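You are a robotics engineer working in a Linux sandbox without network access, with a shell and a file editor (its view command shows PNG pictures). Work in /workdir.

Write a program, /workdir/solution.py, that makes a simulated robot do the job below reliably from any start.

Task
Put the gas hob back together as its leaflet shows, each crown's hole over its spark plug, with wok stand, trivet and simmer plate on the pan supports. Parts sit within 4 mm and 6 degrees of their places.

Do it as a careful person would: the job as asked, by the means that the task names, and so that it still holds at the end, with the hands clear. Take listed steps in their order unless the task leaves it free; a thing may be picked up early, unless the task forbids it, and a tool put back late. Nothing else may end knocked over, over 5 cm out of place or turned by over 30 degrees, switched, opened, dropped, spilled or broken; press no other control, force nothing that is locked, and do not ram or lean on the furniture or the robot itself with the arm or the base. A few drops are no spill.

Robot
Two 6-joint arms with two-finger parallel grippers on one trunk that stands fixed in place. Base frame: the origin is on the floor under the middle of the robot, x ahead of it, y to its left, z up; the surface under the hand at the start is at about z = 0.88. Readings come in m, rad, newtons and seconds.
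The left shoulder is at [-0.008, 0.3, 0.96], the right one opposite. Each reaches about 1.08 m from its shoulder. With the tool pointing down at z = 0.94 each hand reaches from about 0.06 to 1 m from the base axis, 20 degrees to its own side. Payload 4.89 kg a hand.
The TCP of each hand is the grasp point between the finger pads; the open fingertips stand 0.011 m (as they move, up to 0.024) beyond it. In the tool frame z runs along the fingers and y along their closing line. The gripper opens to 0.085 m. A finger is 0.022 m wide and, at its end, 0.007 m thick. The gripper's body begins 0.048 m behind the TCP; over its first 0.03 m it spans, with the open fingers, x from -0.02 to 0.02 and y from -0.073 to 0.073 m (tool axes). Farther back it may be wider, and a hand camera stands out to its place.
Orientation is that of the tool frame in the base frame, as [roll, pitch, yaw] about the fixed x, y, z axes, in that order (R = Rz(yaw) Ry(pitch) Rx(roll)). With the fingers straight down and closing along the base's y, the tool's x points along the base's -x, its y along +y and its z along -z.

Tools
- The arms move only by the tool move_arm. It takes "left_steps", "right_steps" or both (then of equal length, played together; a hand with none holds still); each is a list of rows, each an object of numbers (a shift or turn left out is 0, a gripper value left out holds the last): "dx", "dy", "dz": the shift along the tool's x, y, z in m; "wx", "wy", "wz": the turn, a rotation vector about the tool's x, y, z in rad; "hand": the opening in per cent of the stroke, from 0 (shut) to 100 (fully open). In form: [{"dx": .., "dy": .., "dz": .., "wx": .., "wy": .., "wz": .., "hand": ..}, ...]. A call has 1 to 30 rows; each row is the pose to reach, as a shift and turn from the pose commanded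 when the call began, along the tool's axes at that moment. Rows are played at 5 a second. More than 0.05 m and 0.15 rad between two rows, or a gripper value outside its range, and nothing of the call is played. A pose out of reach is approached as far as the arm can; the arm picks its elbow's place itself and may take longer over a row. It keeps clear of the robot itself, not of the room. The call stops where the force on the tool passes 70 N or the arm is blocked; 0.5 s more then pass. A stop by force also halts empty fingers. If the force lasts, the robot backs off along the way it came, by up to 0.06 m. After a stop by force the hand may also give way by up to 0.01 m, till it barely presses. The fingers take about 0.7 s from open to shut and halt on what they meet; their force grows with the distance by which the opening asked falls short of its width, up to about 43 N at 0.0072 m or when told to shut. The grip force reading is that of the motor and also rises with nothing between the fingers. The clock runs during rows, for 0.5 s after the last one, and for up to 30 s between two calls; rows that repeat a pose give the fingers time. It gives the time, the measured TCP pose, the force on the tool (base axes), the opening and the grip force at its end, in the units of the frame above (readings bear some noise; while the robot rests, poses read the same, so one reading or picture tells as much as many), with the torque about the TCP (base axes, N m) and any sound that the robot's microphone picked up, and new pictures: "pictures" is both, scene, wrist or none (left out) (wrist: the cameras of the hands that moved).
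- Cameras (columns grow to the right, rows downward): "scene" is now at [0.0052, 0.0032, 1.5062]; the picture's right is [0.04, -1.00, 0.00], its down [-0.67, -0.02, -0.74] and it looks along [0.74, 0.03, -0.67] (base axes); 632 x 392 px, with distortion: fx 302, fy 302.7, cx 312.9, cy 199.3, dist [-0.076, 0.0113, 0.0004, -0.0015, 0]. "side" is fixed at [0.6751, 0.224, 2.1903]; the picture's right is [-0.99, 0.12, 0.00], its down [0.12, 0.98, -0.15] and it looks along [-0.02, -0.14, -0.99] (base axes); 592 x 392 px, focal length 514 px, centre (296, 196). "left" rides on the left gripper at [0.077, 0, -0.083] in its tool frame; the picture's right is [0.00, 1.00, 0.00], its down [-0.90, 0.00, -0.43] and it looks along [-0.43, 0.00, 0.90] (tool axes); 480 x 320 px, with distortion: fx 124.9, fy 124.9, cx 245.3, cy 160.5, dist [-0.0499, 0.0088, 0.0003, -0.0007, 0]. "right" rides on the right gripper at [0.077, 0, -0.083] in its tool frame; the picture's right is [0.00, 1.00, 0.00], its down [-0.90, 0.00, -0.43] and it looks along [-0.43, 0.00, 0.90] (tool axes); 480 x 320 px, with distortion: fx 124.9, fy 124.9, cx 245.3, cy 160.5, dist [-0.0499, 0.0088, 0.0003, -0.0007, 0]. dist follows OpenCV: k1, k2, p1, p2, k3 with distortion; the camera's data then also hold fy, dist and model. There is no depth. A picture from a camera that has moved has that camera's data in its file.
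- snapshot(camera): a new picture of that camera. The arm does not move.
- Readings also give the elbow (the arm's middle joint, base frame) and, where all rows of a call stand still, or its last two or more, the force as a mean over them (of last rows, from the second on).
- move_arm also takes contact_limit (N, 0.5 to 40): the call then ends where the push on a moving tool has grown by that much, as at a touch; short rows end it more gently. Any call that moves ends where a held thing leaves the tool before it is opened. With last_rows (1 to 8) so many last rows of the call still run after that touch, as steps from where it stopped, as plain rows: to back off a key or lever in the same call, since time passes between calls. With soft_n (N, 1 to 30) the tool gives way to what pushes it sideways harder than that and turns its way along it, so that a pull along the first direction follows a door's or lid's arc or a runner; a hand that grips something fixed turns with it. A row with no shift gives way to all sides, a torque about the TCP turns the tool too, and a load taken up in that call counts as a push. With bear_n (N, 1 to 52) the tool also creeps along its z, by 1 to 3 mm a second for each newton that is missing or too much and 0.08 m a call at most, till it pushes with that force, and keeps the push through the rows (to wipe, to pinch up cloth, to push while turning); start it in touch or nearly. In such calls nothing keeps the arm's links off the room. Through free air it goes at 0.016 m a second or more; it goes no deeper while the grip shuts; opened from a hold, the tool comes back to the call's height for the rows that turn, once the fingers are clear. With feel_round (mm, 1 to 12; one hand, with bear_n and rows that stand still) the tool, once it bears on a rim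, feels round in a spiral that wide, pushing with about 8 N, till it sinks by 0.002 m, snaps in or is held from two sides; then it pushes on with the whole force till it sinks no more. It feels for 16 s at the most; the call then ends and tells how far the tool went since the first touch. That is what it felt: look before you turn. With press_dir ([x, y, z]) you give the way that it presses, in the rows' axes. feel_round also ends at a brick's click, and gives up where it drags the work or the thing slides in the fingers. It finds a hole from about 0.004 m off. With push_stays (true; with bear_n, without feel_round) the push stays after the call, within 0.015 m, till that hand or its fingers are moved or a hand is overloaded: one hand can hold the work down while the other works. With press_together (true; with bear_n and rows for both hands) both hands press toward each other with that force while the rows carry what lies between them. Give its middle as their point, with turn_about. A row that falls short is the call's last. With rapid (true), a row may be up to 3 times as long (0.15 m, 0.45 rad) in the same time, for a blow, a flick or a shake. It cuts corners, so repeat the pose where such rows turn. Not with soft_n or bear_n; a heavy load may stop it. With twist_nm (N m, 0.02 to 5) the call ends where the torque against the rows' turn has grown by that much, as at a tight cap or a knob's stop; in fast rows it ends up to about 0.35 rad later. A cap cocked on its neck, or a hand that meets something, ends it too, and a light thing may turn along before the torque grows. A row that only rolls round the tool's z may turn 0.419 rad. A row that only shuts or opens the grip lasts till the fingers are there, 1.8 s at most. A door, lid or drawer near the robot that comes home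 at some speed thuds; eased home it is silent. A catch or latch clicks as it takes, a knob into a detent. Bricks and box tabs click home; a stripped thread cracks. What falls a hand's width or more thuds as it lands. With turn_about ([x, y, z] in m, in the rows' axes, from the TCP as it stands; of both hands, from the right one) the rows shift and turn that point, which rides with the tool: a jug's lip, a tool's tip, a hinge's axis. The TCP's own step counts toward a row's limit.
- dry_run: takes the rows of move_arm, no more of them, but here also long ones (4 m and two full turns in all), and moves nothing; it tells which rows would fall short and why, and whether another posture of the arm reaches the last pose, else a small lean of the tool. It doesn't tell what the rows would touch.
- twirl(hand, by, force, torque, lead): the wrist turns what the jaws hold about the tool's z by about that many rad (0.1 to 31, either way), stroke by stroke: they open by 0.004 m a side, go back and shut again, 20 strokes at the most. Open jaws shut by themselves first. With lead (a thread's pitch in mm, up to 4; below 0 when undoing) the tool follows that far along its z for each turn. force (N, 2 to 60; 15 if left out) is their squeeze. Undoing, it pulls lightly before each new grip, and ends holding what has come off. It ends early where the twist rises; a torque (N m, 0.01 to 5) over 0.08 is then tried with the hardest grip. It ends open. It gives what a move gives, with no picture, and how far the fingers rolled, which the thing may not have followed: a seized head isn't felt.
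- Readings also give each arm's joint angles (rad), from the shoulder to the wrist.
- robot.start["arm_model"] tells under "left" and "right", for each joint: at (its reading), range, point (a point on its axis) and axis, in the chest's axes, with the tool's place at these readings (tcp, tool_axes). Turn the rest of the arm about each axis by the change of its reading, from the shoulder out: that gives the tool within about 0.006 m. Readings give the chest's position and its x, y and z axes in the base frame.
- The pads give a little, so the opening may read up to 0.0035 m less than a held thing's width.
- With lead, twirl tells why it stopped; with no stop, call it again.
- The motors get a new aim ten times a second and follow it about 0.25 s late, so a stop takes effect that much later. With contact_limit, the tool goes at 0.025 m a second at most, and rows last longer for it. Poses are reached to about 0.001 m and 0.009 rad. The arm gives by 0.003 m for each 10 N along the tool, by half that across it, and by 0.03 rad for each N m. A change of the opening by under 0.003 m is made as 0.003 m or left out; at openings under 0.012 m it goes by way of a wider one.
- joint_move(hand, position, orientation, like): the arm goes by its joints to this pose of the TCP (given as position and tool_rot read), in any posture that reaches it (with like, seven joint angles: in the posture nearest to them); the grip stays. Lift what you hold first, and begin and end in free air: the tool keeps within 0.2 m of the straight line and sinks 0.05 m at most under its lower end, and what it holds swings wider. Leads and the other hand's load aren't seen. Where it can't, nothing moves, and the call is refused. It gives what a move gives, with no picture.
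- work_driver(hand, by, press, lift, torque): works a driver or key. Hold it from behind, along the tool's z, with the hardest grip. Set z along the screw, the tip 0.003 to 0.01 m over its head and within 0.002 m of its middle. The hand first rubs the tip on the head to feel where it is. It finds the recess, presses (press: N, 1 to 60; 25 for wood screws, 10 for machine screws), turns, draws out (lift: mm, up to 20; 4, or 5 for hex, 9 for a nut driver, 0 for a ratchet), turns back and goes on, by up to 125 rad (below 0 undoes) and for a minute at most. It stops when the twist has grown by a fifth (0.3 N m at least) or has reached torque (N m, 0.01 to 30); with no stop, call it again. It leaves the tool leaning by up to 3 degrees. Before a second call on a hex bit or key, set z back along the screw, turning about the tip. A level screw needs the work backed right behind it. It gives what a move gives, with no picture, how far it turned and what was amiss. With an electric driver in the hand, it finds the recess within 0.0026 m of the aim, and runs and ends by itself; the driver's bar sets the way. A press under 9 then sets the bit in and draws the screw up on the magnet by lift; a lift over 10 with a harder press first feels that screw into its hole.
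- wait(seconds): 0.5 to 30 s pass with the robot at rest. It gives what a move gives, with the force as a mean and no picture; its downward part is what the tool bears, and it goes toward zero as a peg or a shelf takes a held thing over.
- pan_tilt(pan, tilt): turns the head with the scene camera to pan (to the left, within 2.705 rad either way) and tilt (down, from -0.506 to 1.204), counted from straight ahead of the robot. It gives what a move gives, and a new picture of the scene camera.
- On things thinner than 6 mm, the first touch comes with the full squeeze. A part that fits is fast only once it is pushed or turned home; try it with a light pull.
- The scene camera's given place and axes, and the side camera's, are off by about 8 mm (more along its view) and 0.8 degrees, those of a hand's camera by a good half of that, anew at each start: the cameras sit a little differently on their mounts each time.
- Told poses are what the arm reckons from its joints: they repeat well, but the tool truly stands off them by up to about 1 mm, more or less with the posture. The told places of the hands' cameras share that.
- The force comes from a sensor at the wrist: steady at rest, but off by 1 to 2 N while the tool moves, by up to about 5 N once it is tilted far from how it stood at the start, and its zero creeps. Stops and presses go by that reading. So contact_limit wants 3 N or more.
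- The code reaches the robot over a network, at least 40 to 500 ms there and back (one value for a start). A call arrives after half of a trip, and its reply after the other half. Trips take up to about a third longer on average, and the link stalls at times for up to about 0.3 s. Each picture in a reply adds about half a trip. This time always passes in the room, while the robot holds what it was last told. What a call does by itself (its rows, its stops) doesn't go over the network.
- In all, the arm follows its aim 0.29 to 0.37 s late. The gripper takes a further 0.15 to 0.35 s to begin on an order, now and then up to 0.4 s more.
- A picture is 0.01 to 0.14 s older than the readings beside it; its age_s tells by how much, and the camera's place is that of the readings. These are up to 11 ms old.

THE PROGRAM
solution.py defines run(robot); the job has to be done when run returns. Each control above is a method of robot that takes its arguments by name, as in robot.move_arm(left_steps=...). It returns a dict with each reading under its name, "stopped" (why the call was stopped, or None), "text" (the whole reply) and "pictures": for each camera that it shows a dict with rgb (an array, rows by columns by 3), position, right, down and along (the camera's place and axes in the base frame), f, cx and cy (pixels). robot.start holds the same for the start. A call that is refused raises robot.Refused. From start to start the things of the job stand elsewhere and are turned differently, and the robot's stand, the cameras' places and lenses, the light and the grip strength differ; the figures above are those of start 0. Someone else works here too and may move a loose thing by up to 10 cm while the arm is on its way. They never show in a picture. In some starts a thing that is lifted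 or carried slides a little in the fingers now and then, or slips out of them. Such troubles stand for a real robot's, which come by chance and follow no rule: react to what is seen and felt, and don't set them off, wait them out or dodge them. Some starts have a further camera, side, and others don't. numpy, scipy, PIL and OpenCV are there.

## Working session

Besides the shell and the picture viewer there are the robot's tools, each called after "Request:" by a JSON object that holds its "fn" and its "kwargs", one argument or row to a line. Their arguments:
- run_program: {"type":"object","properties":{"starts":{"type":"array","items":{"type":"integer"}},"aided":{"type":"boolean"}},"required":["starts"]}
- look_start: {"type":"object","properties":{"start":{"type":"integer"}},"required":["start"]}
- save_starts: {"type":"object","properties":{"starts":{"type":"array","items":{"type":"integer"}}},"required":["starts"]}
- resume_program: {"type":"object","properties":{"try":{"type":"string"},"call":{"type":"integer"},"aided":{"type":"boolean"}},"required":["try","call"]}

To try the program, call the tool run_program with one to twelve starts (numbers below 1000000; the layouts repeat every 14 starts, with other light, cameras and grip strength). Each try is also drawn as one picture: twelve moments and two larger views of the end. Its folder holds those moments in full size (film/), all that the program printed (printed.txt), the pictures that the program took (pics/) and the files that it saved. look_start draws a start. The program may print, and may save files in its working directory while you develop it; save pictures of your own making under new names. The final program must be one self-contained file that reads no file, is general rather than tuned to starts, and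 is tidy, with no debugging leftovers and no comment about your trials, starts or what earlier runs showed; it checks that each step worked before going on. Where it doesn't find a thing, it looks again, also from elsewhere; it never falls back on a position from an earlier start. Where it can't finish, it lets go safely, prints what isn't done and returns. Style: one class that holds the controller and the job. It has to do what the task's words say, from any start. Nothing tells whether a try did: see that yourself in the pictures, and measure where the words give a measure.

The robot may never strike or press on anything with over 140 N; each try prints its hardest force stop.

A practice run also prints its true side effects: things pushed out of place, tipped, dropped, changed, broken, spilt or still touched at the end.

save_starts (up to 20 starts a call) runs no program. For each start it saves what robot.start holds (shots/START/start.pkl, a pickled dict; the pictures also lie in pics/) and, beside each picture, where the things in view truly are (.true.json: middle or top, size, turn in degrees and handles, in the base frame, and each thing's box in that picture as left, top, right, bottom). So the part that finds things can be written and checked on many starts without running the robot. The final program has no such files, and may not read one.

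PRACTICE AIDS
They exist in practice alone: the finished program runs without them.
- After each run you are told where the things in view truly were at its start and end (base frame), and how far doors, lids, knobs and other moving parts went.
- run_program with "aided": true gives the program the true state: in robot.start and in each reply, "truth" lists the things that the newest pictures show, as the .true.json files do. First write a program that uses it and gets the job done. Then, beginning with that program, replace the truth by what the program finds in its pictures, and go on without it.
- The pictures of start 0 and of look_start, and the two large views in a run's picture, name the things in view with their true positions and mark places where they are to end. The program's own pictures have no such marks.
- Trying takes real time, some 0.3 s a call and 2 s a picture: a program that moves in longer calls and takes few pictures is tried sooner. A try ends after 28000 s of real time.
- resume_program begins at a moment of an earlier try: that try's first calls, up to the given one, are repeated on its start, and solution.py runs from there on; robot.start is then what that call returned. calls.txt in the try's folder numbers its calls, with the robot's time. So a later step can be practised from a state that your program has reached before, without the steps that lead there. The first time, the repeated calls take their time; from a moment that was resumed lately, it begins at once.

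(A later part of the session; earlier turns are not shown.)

```bash
cd /workdir && ls && wc -l src/*.py && cat rep2.py && python rep2.py 49 180 60 240 all | cut -c1-220 | head -120
```

```text
__pycache__
build.py
cal.py
cand.py
dev.py
devjob.py
devrun.py
dropjob.py
ds.py
e1.py
e10.py
e2.py
e3.py
e4.py
e5.py
e6.py
e7.py
e8.py
e9.py
ed.py
final.py
hob.py
hob_old.py
hunt_w0.pkl
hunt_w1.pkl
hunt_w2.pkl
hunts_all.pkl
judge.py
lay.py
leaf_fit.pkl
leaf_top.npy
lib.py
m0right.npy
mock.py
mont.py
pics
rep.py
rep2.py
runs
shots
slides.py
solution.py
src
src_ctx5
src_ctx6
src_ctx7
src_ctx8
src_ctx9
start0
t1.py
t10.py
t11.py
t12.py
t13.py
t14.py
t15.py
t16.py
t2.py
t3.py
t4.py
t40.py
t41.py
t42.py
t43.py
t44.py
t45.py
t46.py
t47.py
t48.py
t49.py
t5.py
t50.py
t51.py
t52.py
t53.py
t54.py
t55.py
t56.py
t57.py
t58.py
t6.py
t60.py
t61.py
t62.py
t63.py
t64.py
t7.py
t8.py
t9.py
tab.py
v
wedgejob.py
  101 src/a_head.py
  142 src/a_parts.py
  179 src/b_motion.py
  186 src/c_camera.py
  225 src/d_room.py
  136 src/e_find.py
  289 src/f_carry.py
  114 src/g_cap.py
  135 src/h_supports.py
  101 src/i_job.py
 1608 total
"compact log: rep2.py RUN START [t0 t1] [all]"
import sys,re
L=open(f'/workdir/runs/{int(sys.argv[1]):03d}_start{sys.argv[2]}/log.txt').read().splitlines()
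a,b=(int(sys.argv[3]),int(sys.argv[4])) if len(sys.argv)>4 else (0,1e9); last=None
for l in L:
    if not a<=int(l.split()[0])<=b or '## real' in l: continue
    if 'all' in sys.argv or '##' in l and '## take' not in l and '## cal' not in l:
        l=re.sub(r'(\d)\.\d(?=[ )])',r'\1',l.replace('## ','')) if 'all' not in sys.argv else l.replace('## ','')
        l=re.sub(r'; the commanded pose.*?one| \((right|left) hand\)','',l); print(l[:170])
63 r prepare/survey/travel (83.9 593.4 300.5) dz0.6 w85.2 F(-0 0 0)  
69 r prepare/survey/travel (119.4 472.1 300.0) dz-0.2 w85.2 F(0 1 -0)  
74 r prepare/survey/travel (150.6 366.9 299.6) dz-0.3 w85.2 F(0 0 -0)  
74 CARRY small crown (-181.7 539.5 0.0) | (-181.2 540.3 10.0) y15 t0
88 r measure/look_at/travel (-144.0 472.2 51.8) dz-0.2 w85.2 F(-0 -0 -0) (-181.2 540.3 10.0) y15 t0 
91 r approach/travel/rise (-144.0 472.3 70.1) dz0.6 w85.2 F(0 -0 -1) (-181.2 540.3 10.0) y15 t0 
97 r approach/travel (-180.9 539.5 58.9) dz-0.5 w57.1 F(0 -0 -0) (-181.2 540.3 10.0) y15 t0 
97 take right cost 0.05 lean 0.00 seen (-181.5 539.7 0.0) 15.00 to (-77.0 -162.5 7.0) -30.60 | (-181.2 540.3 10.0) y15 t0
98 r take (-182.0 539.6 44.5) dz0.1 w57.1 F(-0 -0 0) (-181.2 540.3 10.0) y15 t0 
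100 r descend/<genexpr>/touch (-181.3 539.8 30.9) dz0.5 w57.1 F(-0 -0 1) (-181.2 540.3 10.0) y15 t0 
102 r take/grip (-181.4 539.7 31.0) dz0.6 w47.6 F(0 -0 0) (-181.2 540.3 10.0) y15 t0 
104 r take (-181.6 539.5 42.9) dz-0.1 w47.6 F(0 -0 -1) (-181.2 540.3 22.0) y15 t0 
111 r put/travel (-158.9 165.3 56.1) dz0.2 w47.6 F(0 1 -0) (-158.6 165.6 35.0) y-2 t1 
116 r put/travel (-76.3 -161.7 58.6) dz0.6 w47.6 F(0 0 -0) (-76.6 -161.1 38.0) y-16 t0 
118 r put (-76.9 -162.5 55.6) dz-0.4 w47.6 F(0 0 -0) (-77.3 -161.8 35.0) y-16 t0 
121 r put/touch (-76.6 -162.5 37.9) dz7.9 w47.6 F(-0 0 0) (-77.3 -161.8 17.0) y-16 t0 TOUCH
122 r put/let_go/grip (-76.6 -162.5 38.0) dz0.1 w57.1 F(-0 0 0) (-77.3 -161.8 17.0) y-16 t0 
125 r put/let_go/slip_off (-76.8 -162.3 63.0) dz0.1 w57.1 F(0 -0 -1) (-77.3 -161.8 17.0) y-16 t0 
127 r inspect/look_at/travel (-77.0 -85.6 59.0) dz-0.0 w85.2 F(-0 -0 -0) (-77.3 -161.8 17.0) y-16 t0 
127 check small crown 0.70 (0.0 0.0) 360.60 | (-77.3 -161.8 17.0) y-16 t0
127 CARRY wok crown (-58.7 637.2 0.0) | (-57.5 637.2 11.0) y-90 t0
137 r measure/look_at/travel (-133.0 657.3 74.6) dz0.2 w85.2 F(-0 -0 -0) (-57.5 637.2 11.0) y-90 t0 
142 r approach/travel (-58.7 636.3 62.7) dz0.1 w52.4 F(-0 0 -0) (-57.5 637.2 11.0) y-90 t0 
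142 take right cost 0.01 lean 0.00 seen (-58.5 636.7 0.0) 29.65 to (-75.1 163.3 13.0) 3.35 | (-57.5 637.2 11.0) y-90 t0
143 r take (-57.6 636.5 48.2) dz0.6 w52.4 F(-0 -0 0) (-57.5 637.2 11.0) y-90 t0 
144 r descend/<genexpr>/touch (-58.9 637.3 38.1) dz-0.5 w52.4 F(0 0 0) (-57.5 637.2 11.0) y-90 t0 
147 r take/grip (-58.9 637.5 39.9) dz1.3 w40.5 F(0 -1 3) (-57.5 637.2 11.0) y-90 t0 
149 r take (-59.3 637.0 51.7) dz-0.2 w40.5 F(-0 -0 -3) (-58.2 636.5 23.0) y-90 t0 
154 r put/travel (-134.9 420.1 60.5) dz-0.5 w40.5 F(-0 0 -2) (-133.8 419.4 32.0) y-89 t0 
159 r put/travel (-76.1 163.0 72.2) dz-0.7 w40.5 F(-0 -0 -2) (-75.2 162.7 43.0) y-87 t0 
160 r put (-75.1 163.5 71.0) dz0.1 w40.5 F(-0 -0 -2) (-74.4 163.4 42.0) y-87 t0 
164 r put/touch (-75.6 163.3 52.4) dz7.5 w40.5 F(-0 -0 0) (-75.2 162.7 24.0) y-87 t0 TOUCH
166 r put/let_go/grip (-75.6 163.2 52.4) dz0.0 w52.0 F(0 -0 -0) (-75.2 162.7 24.0) y-87 t0 
168 r put/let_go/slip_off (-75.3 163.1 77.3) dz-0.1 w52.0 F(-0 0 -0) (-75.2 162.7 24.0) y-87 t0 
171 r inspect/look_at/travel (-129.8 218.1 87.0) dz-0.4 w84.8 F(0 -0 -0) (-75.2 162.7 24.0) y-87 t0 
171 check wok crown 0.49 (0.0 -1.0) 119.43 | (-75.2 162.7 24.0) y-87 t0
171 CARRY medium crown (203.3 509.3 0.0) | (202.7 509.9 9.0) y-68 t0
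178 r measure/look_at/travel (137.8 547.6 122.9) dz-2.4 w84.8 F(0 -0 0) (202.7 509.9 9.0) y-68 t0 
179 r measure/look_at/travel (137.2 547.3 53.0) dz1.0 w84.8 F(1 -0 0) (202.7 509.9 9.0) y-68 t0 
182 r approach/travel/rise (137.0 547.4 128.4) dz-0.5 w84.8 F(0 -0 -1) (202.7 509.9 9.0) y-68 t0 
188 r approach/travel (206.4 507.3 108.7) dz-0.0 w74.0 F(-0 -0 0) (202.7 509.9 9.0) y-68 t0 
190 r approach/travel (206.9 505.5 55.4) dz0.4 w74.0 F(-0 0 1) (202.7 509.9 9.0) y-68 t0 
190 take right cost 0.31 lean 8.00 seen (202.8 509.0 0.0) 291.93 to (125.8 150.5 11.0) 40.07 | (202.7 509.9 9.0) y-68 t0
191 r take (205.3 506.0 40.0) dz0.0 w74.0 F(-0 1 0) (202.7 509.9 9.0) y-68 t0 
193 r descend/<genexpr>/touch (207.0 506.7 27.2) dz0.2 w74.0 F(-0 0 1) (202.7 509.9 9.0) y-68 t0 
195 r take/grip (207.0 506.8 27.4) dz0.4 w64.4 F(0 0 3) (203.4 510.6 9.0) y-68 t0 
197 r take (206.8 506.5 38.9) dz-0.5 w64.4 F(-0 0 -1) (203.4 510.6 21.0) y-67 t0 
202 r put/travel (48.2 339.4 45.9) dz0.7 w64.4 F(0 0 -1) (42.9 341.6 28.0) y-47 t2 
207 r put/travel (130.7 150.8 60.2) dz1.8 w64.4 F(0 0 -0) (125.7 151.4 42.0) y-27 t0 
208 r put (130.6 150.7 56.5) dz0.1 w64.4 F(-0 0 0) (125.7 151.4 38.0) y-27 t0 
211 r put/touch (130.6 150.5 38.4) dz8.0 w64.4 F(0 0 1) (125.7 151.4 20.0) y-27 t0 TOUCH
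213 r put/let_go/grip (130.6 150.5 38.4) dz0.0 w74.0 F(0 1 0) (125.7 151.4 20.0) y-27 t0 
215 r put/let_go/slip_off (130.7 150.7 63.3) dz-0.1 w74.0 F(0 -0 -0) (125.7 151.4 20.0) y-27 t0 
218 r inspect/look_at/travel (202.2 150.1 63.1) dz0.1 w85.2 F(-0 0 -0) (125.7 151.4 20.0) y-27 t0 
218 check medium crown 0.48 (0.0 -0.3) 361.00 | (125.7 151.4 20.0) y-27 t0
218 CARRY large crown (63.7 483.5 0.0) | (64.9 483.8 9.0) y207 t0
225 r measure/look_at/travel (132.1 522.3 133.0) dz1.4 w85.2 F(-0 -0 -0) (64.9 483.8 9.0) y207 t0 
226 r measure/look_at/travel (130.3 521.7 51.6) dz-0.4 w85.2 F(0 -0 0) (64.9 483.8 9.0) y207 t0 
230 r approach/travel/rise (130.6 521.6 134.1) dz-0.2 w85.2 F(0 0 -1) (64.9 483.8 9.0) y207 t0 
233 r approach/travel (65.7 480.3 96.9) dz0.3 w85.2 F(0 0 -0) (64.9 483.8 9.0) y207 t0 
235 r approach/travel (66.1 480.2 48.0) dz0.3 w85.2 F(0 -0 -0) (64.9 483.8 9.0) y207 t0 
235 take right cost 0.53 lean 10.00 seen (64.2 483.5 0.0) 207.00 to (123.6 -162.0 11.0) 132.00 | (64.9 483.8 9.0) y207 t0
236 r take (65.9 480.3 32.6) dz-0.1 w85.2 F(0 -0 -1) (64.9 483.8 9.0) y207 t0 
237 r take/wedge (66.3 480.3 26.5) dz11.7 w86.0 F(-0 -1 23) (64.9 483.8 10.0) y207 t2  SHORT
237 lever 23.30 -18.58 | (64.9 483.8 10.0) y207 t2
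239 r take/wedge (65.3 480.2 32.1) dz-0.2 w85.2 F(0 0 -1) (64.9 483.8 9.0) y207 t0 
240 r take/wedge (65.3 480.2 32.3) dz-0.0 w85.2 F(0 -0 -1) (64.9 483.8 9.0) y207 t0 
```

```bash
cd /workdir && cat src/a_head.py src/a_parts.py src/b_motion.py
```

```text
"""Puts the gas hob back together: crowns, caps, pan supports, then the accessories.

Places are given in the hob's frame: the origin is on the counter under the middle of the
glass, x points to the back, y to the left and z up. Lengths are in m, angles in rad.
"""
from contextlib import suppress
from itertools import islice, product
from types import SimpleNamespace as Record

import cv2
import numpy as np
from scipy.interpolate import interp1d
from scipy.ndimage import distance_transform_edt, gaussian_filter1d, map_coordinates, maximum_filter
from scipy.optimize import least_squares
from scipy.signal import fftconvolve
from scipy.sparse import diags
from scipy.sparse.csgraph import dijkstra
from scipy.spatial.transform import Rotation, Slerp

DEG = np.pi / 180
UP = np.array([0., 0., 1.])
HANDS = ('right', 'left')

# The robot.
COUNTER = .88
STROKE = .085
CAMERA_AT = np.array([.077, 0, -.083])
CAMERA_AXES = Rotation.from_matrix([[0, -.9027, -.4303], [1, 0, 0], [0, -.4303, .9027]]).as_matrix()
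NECK = np.array([0, 0, 1.36])
PARK = {'right': (.35, -.6, 1.12), 'left': (.35, .62, 1.3)}

# The hob.
GLASS = np.array([.232, .288, .005])
CALIBRATION = ((.03, -.02, .17, -150, 0), (.08, .0, .26, -90, 0), (.0, -.06, .17, -45, 15),
               (.0, -.04, .17, 0, 0), (.15, -.15, .3, 0, -20), (.03, -.08, .24, 45, 15),
               (.07, -.04, .17, 90, 0), (.1, -.03, .22, 135, -10))
SURVEY = ((-.13, .42), (-.33, .42), (-.33, .65), (-.1, .68), (.13, .62), (.15, .42))
MAP_LOW, MAP_HIGH, MAP_PITCH = np.array([-.7, -.45]), np.array([.65, 1.1]), .003
TALL = .3
# The wall behind the counter, and how far the utensils that hang on it may stand out.
WALL, HANGING = .34, .07


def rot(vector):
    return cv2.Rodrigues(np.array(vector, float))[0]


def rotvec(matrix):
    return Rotation.from_matrix(matrix).as_rotvec()


def spin(angle):
    return rot([0, 0, angle])


def toward(angle):
    """Level unit vectors at the given angles."""
    return np.stack([np.cos(angle), np.sin(angle), np.zeros_like(angle)], -1)


def wrap(angle, period=2 * np.pi):
    return (angle + period / 2) % period - period / 2


def at(point, z):
    return np.array([point[0], point[1], z])


def apart(a, b):
    """The level distance between two points."""
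    return np.linalg.norm((np.asarray(a) - b)[..., :2], axis=-1)


def grounded(point):
    """The point of the glass or the counter that lies under a point."""
    return at(point, GLASS[2] * (abs(point[:2]) < GLASS[:2]).all())


def down(heading, lean=0.):
    """Tool axes with the fingers down, leaning toward the heading that the camera faces."""
    return spin(heading) @ rot([0, -lean, 0]) @ np.diag([-1., 1., -1.])


def rolled(angle):
    """Tool axes with the camera at the back and the fingers swung from straight down to the right."""
    return rot([-angle, 0, 0]) @ down(0)


def tip_length(width):
    """How far the fingertips stand beyond the TCP at this opening."""
    return np.sqrt(.0571 ** 2 - (width / 2 - .005) ** 2) - .0325


def hand_boxes(width):
    """Low and high corners of the hand's left half in tool axes: pad, link, knuckle, body."""
    half, tip = width / 2, tip_length(width)
    return np.array([[(-.011, half, tip - .038), (.011, half + .007, tip)],
                     [(-.014, half - .002, tip - .062), (.014, half + .024, tip - .036)],
                     [(-.02, .7 * half, -.1), (.02, .058 + .35 * half, tip - .06)],
                     [(-.035, 0, -.24), (.035, .04, -.062)]])


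def shape(radius, height, outline, tones, rings, bars=(), fold=0, sure=.2, handle=0):
    """How a part looks from above, from sizes in mm and angles in degrees.

    outline: the height and the radii of the circles by which it is spotted from afar.
    tones: bands as (inner radius, outer radius, darkest, lightest), the counter's tone being 1.
    rings: round edges as (radius, height, sign); the sign is 1 where it gets lighter outward.
    bars: radial marks that tell its turn, as (angle, from, to, height, half width, sign).
    fold: in how many turns it is the same, 0 if it is round. sure: the least match that counts.
    handle: how far out the middle of its handle lies, if it has one.
    """
    edges = []
    for r, z, sign in rings:
        edges += [(u * r + z * UP, u, sign, False)
                  for u in toward(np.linspace(0, 2 * np.pi, int(12 + 1.2 * r), endpoint=False))]
    for angle, inner, outer, z, half, sign in bars:
        u, across = toward(np.array([angle, angle + 90]) * DEG)
        edges += [(u * r + z * UP + side * half * across, side * across, -sign, True)
                  for r in np.linspace(inner, outer, 10) for side in (1, -1)]
    points, outward, signs, marks = map(np.array, zip(*edges))
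    return dict(radius=radius / 1e3, height=height / 1e3, outline=np.array(outline) / 1e3, tones=tones,
                pairs=np.stack([points - .9 * outward, points + .9 * outward]) / 1e3, signs=signs,
                marks=marks, fold=fold, sure=sure, handle=handle / 1e3)


def cap_shape(radius, z=1.5, sign=1):
    return shape(radius, 5, (z + .5, radius - .7), [(0, radius - 4, 0, .2)], [(radius - .25, z, sign)], sure=.38)


def crown_marks(angle, inner, outer, z, half, rib_inner, rib_half):
    """The boxed hole for the spark plug, and the two ribs at a third of a turn from it."""
    return [(angle, inner, outer, z, .8, 1), (-angle, inner, outer, z, .8, 1), (0, outer - 7, outer, z, half, -1),
            (120, rib_inner, rib_inner + 6.5, z, rib_half, 1), (-120, rib_inner, rib_inner + 6.5, z, rib_half, 1)]


DIAGONALS = (45, 135, 225, 315)
SHAPES = {
    'wok ring': shape(65, 6, (2, 64, 33.3), [(0, 28, .75, 2), (38, 60, 0, .2)],
                      [(64.7, 1.5, 1), (32.8, 3, -1)], sure=.33),
    'large cap': cap_shape(49.5),
    'medium cap': cap_shape(37),
    'small cap': cap_shape(26.5),
    'wok cap': cap_shape(23.2),
    'small crown': shape(23.5, 20, (14, 23.2), [(0, 4, 0, .36), (7, 19, .3, .6)],
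                         [(4.5, 17.5, 1), (14, 16, -1), (18, 19.5, 1), (23.5, 16, 0)],
                         crown_marks(15, 11, 21, 19, 3.5, 13, 1.4), 1),
    'medium crown': shape(32.5, 18, (14, 32), [(0, 4, 0, .36), (8, 28, .3, .6)],
                          [(5.5, 15.5, 1), (24.5, 15, -1), (27, 17.5, 1), (32, 14.5, 0)],
                          crown_marks(12, 17, 30, 17.2, 4.5, 22, 1.6), 1),
    'large crown': shape(44.5, 17.4, (14, 44), [(0, 4, 0, .36), (10, 40, .3, .6)],
                         [(7.5, 16, 1), (36.5, 13, -1), (39, 17.5, 1), (44.5, 13.5, 0)],
                         crown_marks(8, 28, 42, 17.2, 4.2, 34, 1.8), 1),
    'wok crown': shape(62, 22, (14, 61.5), [(0, 57, .35, .65)],
                       [(4.5, 17, 1), (16.5, 22, 1), (40.5, 20, 1), (56.5, 22, 1), (61.5, 18.5, 0)],
                       [(a, 28, 38, 16, 9.3, -1) for a in (80, 200, 320)], 3),
    'trivet': shape(50.5, 16, (14, 50), [(0, 12, .6, 2), (44, 49, 0, .45)], [(50, 14, 0)],
                    [(a, 14, 40, 15, 2.6, 0) for a in DIAGONALS], 4, .28),
    'simmer plate': shape(70, 12, (11, 69.3), [(0, 55, .7, 1.05), (55, 66, .7, 1.05)],
                          [(r + side, 12, side) for r in (20, 35, 50) for side in (-1, 1)] + [(69.3, 11, 0)],
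                          [(0, 62, 112, 19, 8.3, 0)], 1, .09, 87),
    'wok stand': shape(76.5, 42, (22, 68.5, 76.7), [(0, 40, .7, 2), (60, 68, .45, .9), (82, 90, .7, 2)],
                       [(68.5, 23.5, 1), (76.7, 22, 0)],
                       [(a, *prong, 2.5, 0) for a in DIAGONALS for prong in ((70, 78, 40), (60, 68, 29))], 4, .17),
}
SEATED_SHAPES = {'wok ring': shape(65, 6, (), (), [(35, 3, -1)], sure=.13),
                 'wok cap': shape(23.2, 5, (), (), [(23, 1.5, 1)], sure=.16)}
# Against the black glass, the black parts may show lighter as well as darker.
DIM_SHAPES = {'wok ring': shape(65, 6, (4, 64.5, 34.5), [(38, 60, 0, .2)], [(64.7, 3.5, 0), (34.5, 4.5, 0)]),
              **{name: cap_shape(1e3 * SHAPES[name]['radius'], 3.5, 0) for name in SHAPES if 'cap' in name}}


def hold(width, opening, tip, squeeze=0, release=None, radius=0, bearings=range(0, 360, 10),
         leans=(0, 8, -8, 15, -15, 22, -22), inset=4, wedge=0):
    """How a part is gripped, from sizes in mm and angles in degrees.

    The fingers close along a radius, on the point at that radius and one of the bearings, with
    their low corner at the height tip and that point inset from the corner. A part too wide for
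    them is wedged between the open fingers by pushing that much deeper, and squeezed out again.
    """
    corners = []
    for bearing, side, lean in product(bearings, (90, -90) if radius else (90,), leans):
        R = down((bearing + side) * DEG, lean * DEG)
        corner = np.array([11 * np.sign(lean), 0, 1e3 * tip_length(width / 1e3)])
        middle = corner - [inset * np.sign(lean), 0, 0]
        corners.append((3e-5 * abs(lean), at(radius * toward(bearing * DEG) - R @ middle, tip - R[2] @ corner) / 1e3, R))
    return Record(width=width / 1e3, opening=opening / 1e3, squeeze=squeeze / 1e3, tip=tip / 1e3,
                  release=(release or opening) / 1e3, wedge=wedge / 1e3, poses=corners)


def duty(burner, seat, hold, angle=0, slack=2, after=None, covers=None):
    """Where a part belongs: over which point, at what height (mm) and turn (degrees).

    slack: how much higher it may come to rest. after: what has to be in place first. covers: its crown.
    """
    return dict(goal=at(burner, seat / 1e3), goal_angle=angle * DEG, hold=hold, slack=slack / 1e3,
                after=after, covers=covers)


WOK, MEDIUM, LARGE, SMALL = np.array([(-.0751, .1633), (.1258, .1505), (.1236, -.162), (-.077, -.1625)])
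# What stands on the glass, as middle, radius and top: dishes, cups, thermocouples, spark plugs and knobs.
FIXTURES = [(WOK, .085, .013), (MEDIUM, .056, .009), (LARGE, .066, .009), (SMALL, .056, .009),
            (WOK, .048, .016), (MEDIUM, .02, .016), (LARGE, .024, .016), (SMALL, .016, .016),
            (MEDIUM + (.025, -.028), .006, .026), (LARGE + (.034, -.033), .006, .026),
            (SMALL + (.021, -.018), .006, .026), (WOK + (-.012, .029), .004, .026),
            (MEDIUM + (.023, -.012), .004, .026), (LARGE + (.035, -.013), .004, .026),
            (SMALL + (.017, -.005), .004, .026)] + [((-.2, -.06 * k), .02, .025) for k in range(4)]
SIDES = [side + shift for side in (0, 90, 180, 270) for shift in (-8, 0, 8)]
CROWNS = {
    'small crown': duty(SMALL, 7, hold(47.7, 57, 9), -15.6),
    'medium crown': duty(MEDIUM, 11, hold(64.8, 74, 8), -28),
    'large crown': duty(LARGE, 11, hold(85, 85, 14, release=78, leans=(10, -10, 16, -16), inset=13, wedge=23), -21),
    'wok crown': duty(WOK, 13, hold(40, 52, 16, leans=(0, 8, -8)), -87),
}
CAPS = {
    'small cap': duty(SMALL, 26, hold(53.1, 60, .5, 49), slack=1.2, covers='small crown'),
    'medium cap': duty(MEDIUM, 28, hold(74.1, 81, .5, 70), slack=1.2, covers='medium crown'),
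    'wok ring': duty(WOK, 33, hold(32.4, 42, .5, 24, 38, radius=49.5, leans=(0,)), slack=1.2,
                     covers='wok crown'),
    'wok cap': duty(WOK, 33, hold(46.5, 53.5, .5, 42.5, 50, leans=(0,)), slack=1.2,
                    covers='wok crown', after='wok ring'),
}
LARGE_CAP = {'large cap': duty(LARGE, 28, hold(4.5, 28, 0, bearings=()), covers='large crown')}
ACCESSORIES = {
    'simmer plate': duty(LARGE, 45, hold(55, 66, 12.8, radius=87, bearings=(0,), leans=(0,)), 136),
    'trivet': duty(SMALL, 45, hold(8.7, 24, 7, radius=46, bearings=SIDES, leans=(0, 10, -10))),
    'wok stand': duty(WOK + (.0017, .0058), 46, hold(9.6, 28, 8, radius=71.5, bearings=SIDES, leans=(0, 10, -10)), -1),
}
DUTIES = {**CROWNS, **CAPS, **LARGE_CAP, **ACCESSORIES}

# The pan supports: half their length and width between the bars' middles, and where they belong.
# handles: where the top bar is free to be gripped. crosses: where its raised fingers point. pinches: two
# bars that cross, each as a point for the fingertips and the hand's heading, the second by the centre of mass.
FRAME = np.array([.1975, .134])
CROSSBAR = .017
SUPPORTS = {
    'left pan support': dict(goal=np.array([.0245, .1205, 0]), goal_angle=-DEG, handles=(0, -.015, -.03, -.045, -.07),
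                             crosses=(WOK + (.0017, .0058), MEDIUM + (0, .003)), bears=('wok stand',),
                             pinches=(((.048, .035, .039), 0), ((CROSSBAR, .005, .009), -90))),
    'right pan support': dict(goal=np.array([.024, -.1623, 0]), goal_angle=0., handles=(.024,),
                              crosses=(SMALL, LARGE), bears=('trivet', 'simmer plate'),
                              pinches=(((CROSSBAR, .075, .009), -90), ((-.004, 0, .038), 0))),
}

class HobJob:
    """The controller and the job. A step that fails raises RuntimeError and is tried again."""

    def __init__(self, robot):
        self.robot = robot
        self.reply = robot.start
        self.troubles = (RuntimeError, robot.Refused)
        chest, axes = np.array(self.reply['chest position']), np.array(self.reply['chest axes']).T
        self.arms = {}
        for hand in HANDS:
            model, used = robot.start['arm_model'][hand], [0, 1, 3, 4, 5, 6]
            self.arms[hand] = Record(
                home=np.array(model['at'])[used], limits=np.array(model['range'])[used],
                points=np.array(model['point'])[used] @ axes.T + chest,
                axes=np.array(model['axis'])[used] @ axes.T,
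                tcp=axes @ model['tcp'] + chest, tool=axes @ np.array(model['tool_axes']).T,
                origin=COUNTER * UP, yaw=0., mount=np.zeros(6), calibrated=False, parked=False,
                aim=None, behind=None, beyond=[])
        self.table = self.grid(MAP_LOW, MAP_HIGH, MAP_PITCH, 0)
        self.worktop = (abs(self.table[..., 0] + .06) < .38) & (abs(self.table[..., 1] - .53) < .22)
        self.heights = np.zeros(self.worktop.shape)
        self.parts = {name: Record(name=name, place=None, angle=0., tilt=np.eye(3), done=False, astray=False,
                                   shaken=False, stops=0, failures=0, tried=[], sightings=[],
                                   **SHAPES[name], **DUTIES[name])
                      for name in SHAPES}
        self.supports = [Record(name=name, place=None, angle=0., done=False, failures=0, **SUPPORTS[name])
                         for name in SUPPORTS]
        self.hand, self.held, self.way = 'right', None, None
        self.surveyed = []

    # ------------------------------------------------------------------ kinematics

    def to_base(self, hand, p, R):
        arm = self.arms[hand]
        return arm.origin + spin(arm.yaw) @ p, spin(arm.yaw) @ R

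    def to_hob(self, hand, p, R):
        arm = self.arms[hand]
        return (np.asarray(p) - arm.origin) @ spin(arm.yaw), spin(-arm.yaw) @ R

    def base_pose(self, hand):
        return (np.array(self.reply[hand + '_position'], float),
                Rotation.from_euler('xyz', self.reply[hand + '_tool_rot']).as_matrix())

    def pose(self, hand):
        return self.to_hob(hand, *self.base_pose(hand))

    def width(self, hand):
        return self.reply[hand + '_grip_width']

    def wrench(self, hand):
        """The force and the torque on the tool."""
        return np.array([self.reply[hand + '_ft_force'], self.reply[hand + '_ft_torque']]) @ spin(self.arms[hand].yaw)

    def joints(self, hand):
        return np.array(self.reply[hand + '_joint angles'])[[0, 1, 3, 4, 5, 6]]

    def chain(self, hand, q):
        """The tool's pose and the joints' points and axes at these angles, in the base frame."""
        arm = self.arms[hand]
        t, R, points, axes = np.zeros(3), np.eye(3), [], []
        for point, axis, turn in zip(arm.points, arm.axes, q - arm.home):
            points.append(R @ point + t)
            axes.append(R @ axis)
            step = rot(axis * turn)
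            t, R = t + R @ (point - step @ point), R @ step
        return R @ arm.tcp + t, R @ arm.tool, np.array(points), np.array(axes)

    def solve(self, hand, p, R, margin=0.):
        """Joint angles for a pose in the arm's usual posture, or None if it is out of reach."""
        arm = self.arms[hand]
        p, R = self.to_base(hand, p, R)
        q = arm.home.copy()
        low, high = arm.limits.T.copy()
        low[[2, 4]], high[0] = (.15 + margin, .15), 1.13 - margin / 2
        misses = [np.inf] * 4
        for _ in range(40):
            t, tool, points, axes = self.chain(hand, q)
            error = np.r_[p - t, .3 * np.cross(tool[:, 2], R[:, 2])]
            misses.append(np.linalg.norm(error))
            if misses[-1] > .9 * misses[-5]:
                break
            if misses[-1] < 5e-4:
                roll = np.arctan2(np.cross(tool[:, 0], R[:, 0]) @ axes[5], tool[:, 0] @ R[:, 0])
                q[5] = wrap(q[5] + roll)
                cramped = (apart(points[5], points[0]) < .23
                           or q[0] > 0 and np.linalg.norm(points[2] - NECK) < .273 + margin / 20)
                return None if cramped or abs(q[5]) > high[5] - .03 - margin / 2 else q
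            swing = axes[:5] - np.outer(axes[:5] @ tool[:, 2], tool[:, 2])
            J = np.hstack([np.cross(axes[:5], t - points[:5]), .3 * swing])
            step = np.linalg.solve(J @ J.T + 1e-4 * np.eye(5), J @ error)
            q[:5] = np.clip(q[:5] + step / max(1, abs(step).max() / .5), low[:5], high[:5])
        return None

    # ------------------------------------------------------------------ motion

    def play(self, hand, poses, width=None, pressing=False, **options):
        """Runs the tool through the poses and tells why it stopped early, if it did.

        Rows count from the measured pose, or while pressing from the pose last aimed at.
        """
        arm = self.arms[hand]
        arm.parked = False
        p0, R0 = arm.aim if pressing else self.pose(hand)
        rows = []
        for p, R in poses:
            numbers = np.r_[(p - p0) @ R0, rotvec(R0.T @ R)].tolist()
            rows.append(dict(zip(('dx', 'dy', 'dz', 'wx', 'wy', 'wz'), numbers)))
            if width is not None:
                rows[-1]['hand'] = float(np.clip(100 * width / STROKE, 0, 100))
        self.reply = self.robot.move_arm(**{hand + '_steps': rows}, **options)
        arm.aim = self.pose(hand) if self.reply['stopped'] else poses[-1]
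        row = np.argmin([np.linalg.norm(p - arm.aim[0]) for p, _ in poses])
        arm.behind = poses[max(row - 2, 0) if self.reply['stopped'] else row // 2]
        return self.reply['stopped']

    def swing(self, hand, p, R0, R):
        """The tool's axes as a function of the share of a turn, the way round that the wrist allows."""
        if np.allclose(R0, R, atol=.03):
            return Slerp([0, 1], Rotation.from_matrix([R0, R]))
        q0, q1 = self.joints(hand), self.solve(hand, p, R)
        if q1 is None:
            raise RuntimeError(f'a pose is out of reach of the {hand} arm')
        if abs(q1 - q0).max() < 1:
            return Slerp([0, 1], Rotation.from_matrix([R0, R]))
        shares = np.linspace(0, 1, 13)
        turns = [self.to_hob(hand, *self.chain(hand, q0 + s * (q1 - q0))[:2])[1] for s in shares[1:-1]]
        return Slerp(shares, Rotation.from_matrix([R0, *turns, R]))

    def follow(self, hand, points, turns, width=None, step=.04, turn=.13, pressing=False, **options):
        """Follows a finely sampled path and tells whether a touch that was asked for ended it."""
        effort = np.maximum(np.linalg.norm(np.diff(points, axis=0), axis=1) / step,
                            (turns[:-1].inv() * turns[1:]).magnitude() / turn)
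        clock = np.r_[0, np.cumsum(effort + 1e-9)]
        ticks = np.linspace(0, clock[-1], int(clock[-1]) + 2)[1:]
        poses = list(zip(interp1d(clock, points, axis=0)(ticks), Slerp(clock, turns)(ticks).as_matrix()))
        poses += [poses[-1]] * (2 if 'pictures' in options else 1)
        count = 1 + (len(poses) - 1) // (9 if self.held and self.held.hold.wedge else 30)
        for k, piece in enumerate(np.array_split(np.arange(len(poses)), count)):
            settings = {key: options[key] for key in options if key != 'pictures' or k == count - 1}
            stopped = self.play(hand, [poses[i] for i in piece], width, pressing or k > 0, **settings)
            if self.held and not self.holds(hand, self.held):
                raise RuntimeError(f'the {self.held.name} is not in the fingers')
            if stopped and 'contact_limit' in options and 'changed by' in stopped:
                return True
            if stopped:
                raise RuntimeError(stopped)
        if not pressing and np.linalg.norm(self.pose(hand)[0] - points[-1]) > .015:
            self.arms[hand].beyond.append(poses[-1])
            raise RuntimeError(f'the {hand} arm fell short')
        return False

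    def move(self, hand, p, R=None, width=None, pressing=False, **options):
        """Moves in a straight line."""
        p0, R0 = self.arms[hand].aim if pressing else self.pose(hand)
        shares = np.linspace(0, 1, 25)
        turns = self.swing(hand, p, R0, R0 if R is None else R)(shares)
        return self.follow(hand, p0 + np.outer(shares, p - p0), turns, width, pressing=pressing, **options)

    def touch(self, hand, p, limit=4, step=.002):
        """Moves slowly toward p and tells whether something was met on the way."""
        return self.move(hand, p, step=step, contact_limit=limit)

    def descend(self, hand, p, step=.004):
        """Goes down to p with care; what stops the fingers on the way is entered in the height map."""
        if all(self.touch(hand, p, step=step) and self.pose(hand)[0][2] > p[2] + .002 for _ in range(2)):
            self.note_obstacle(hand)

    def rise(self, hand, z, step=.04):
        p, R = self.pose(hand)
        if p[2] < z:
            self.move(hand, at(p, z), R, step=step)

    def grip(self, hand, width):
        """Drives the fingers to an opening and gives the opening that they reach."""
        self.play(hand, [self.arms[hand].aim] * 4, width, pressing=True)
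        return self.width(hand)
```

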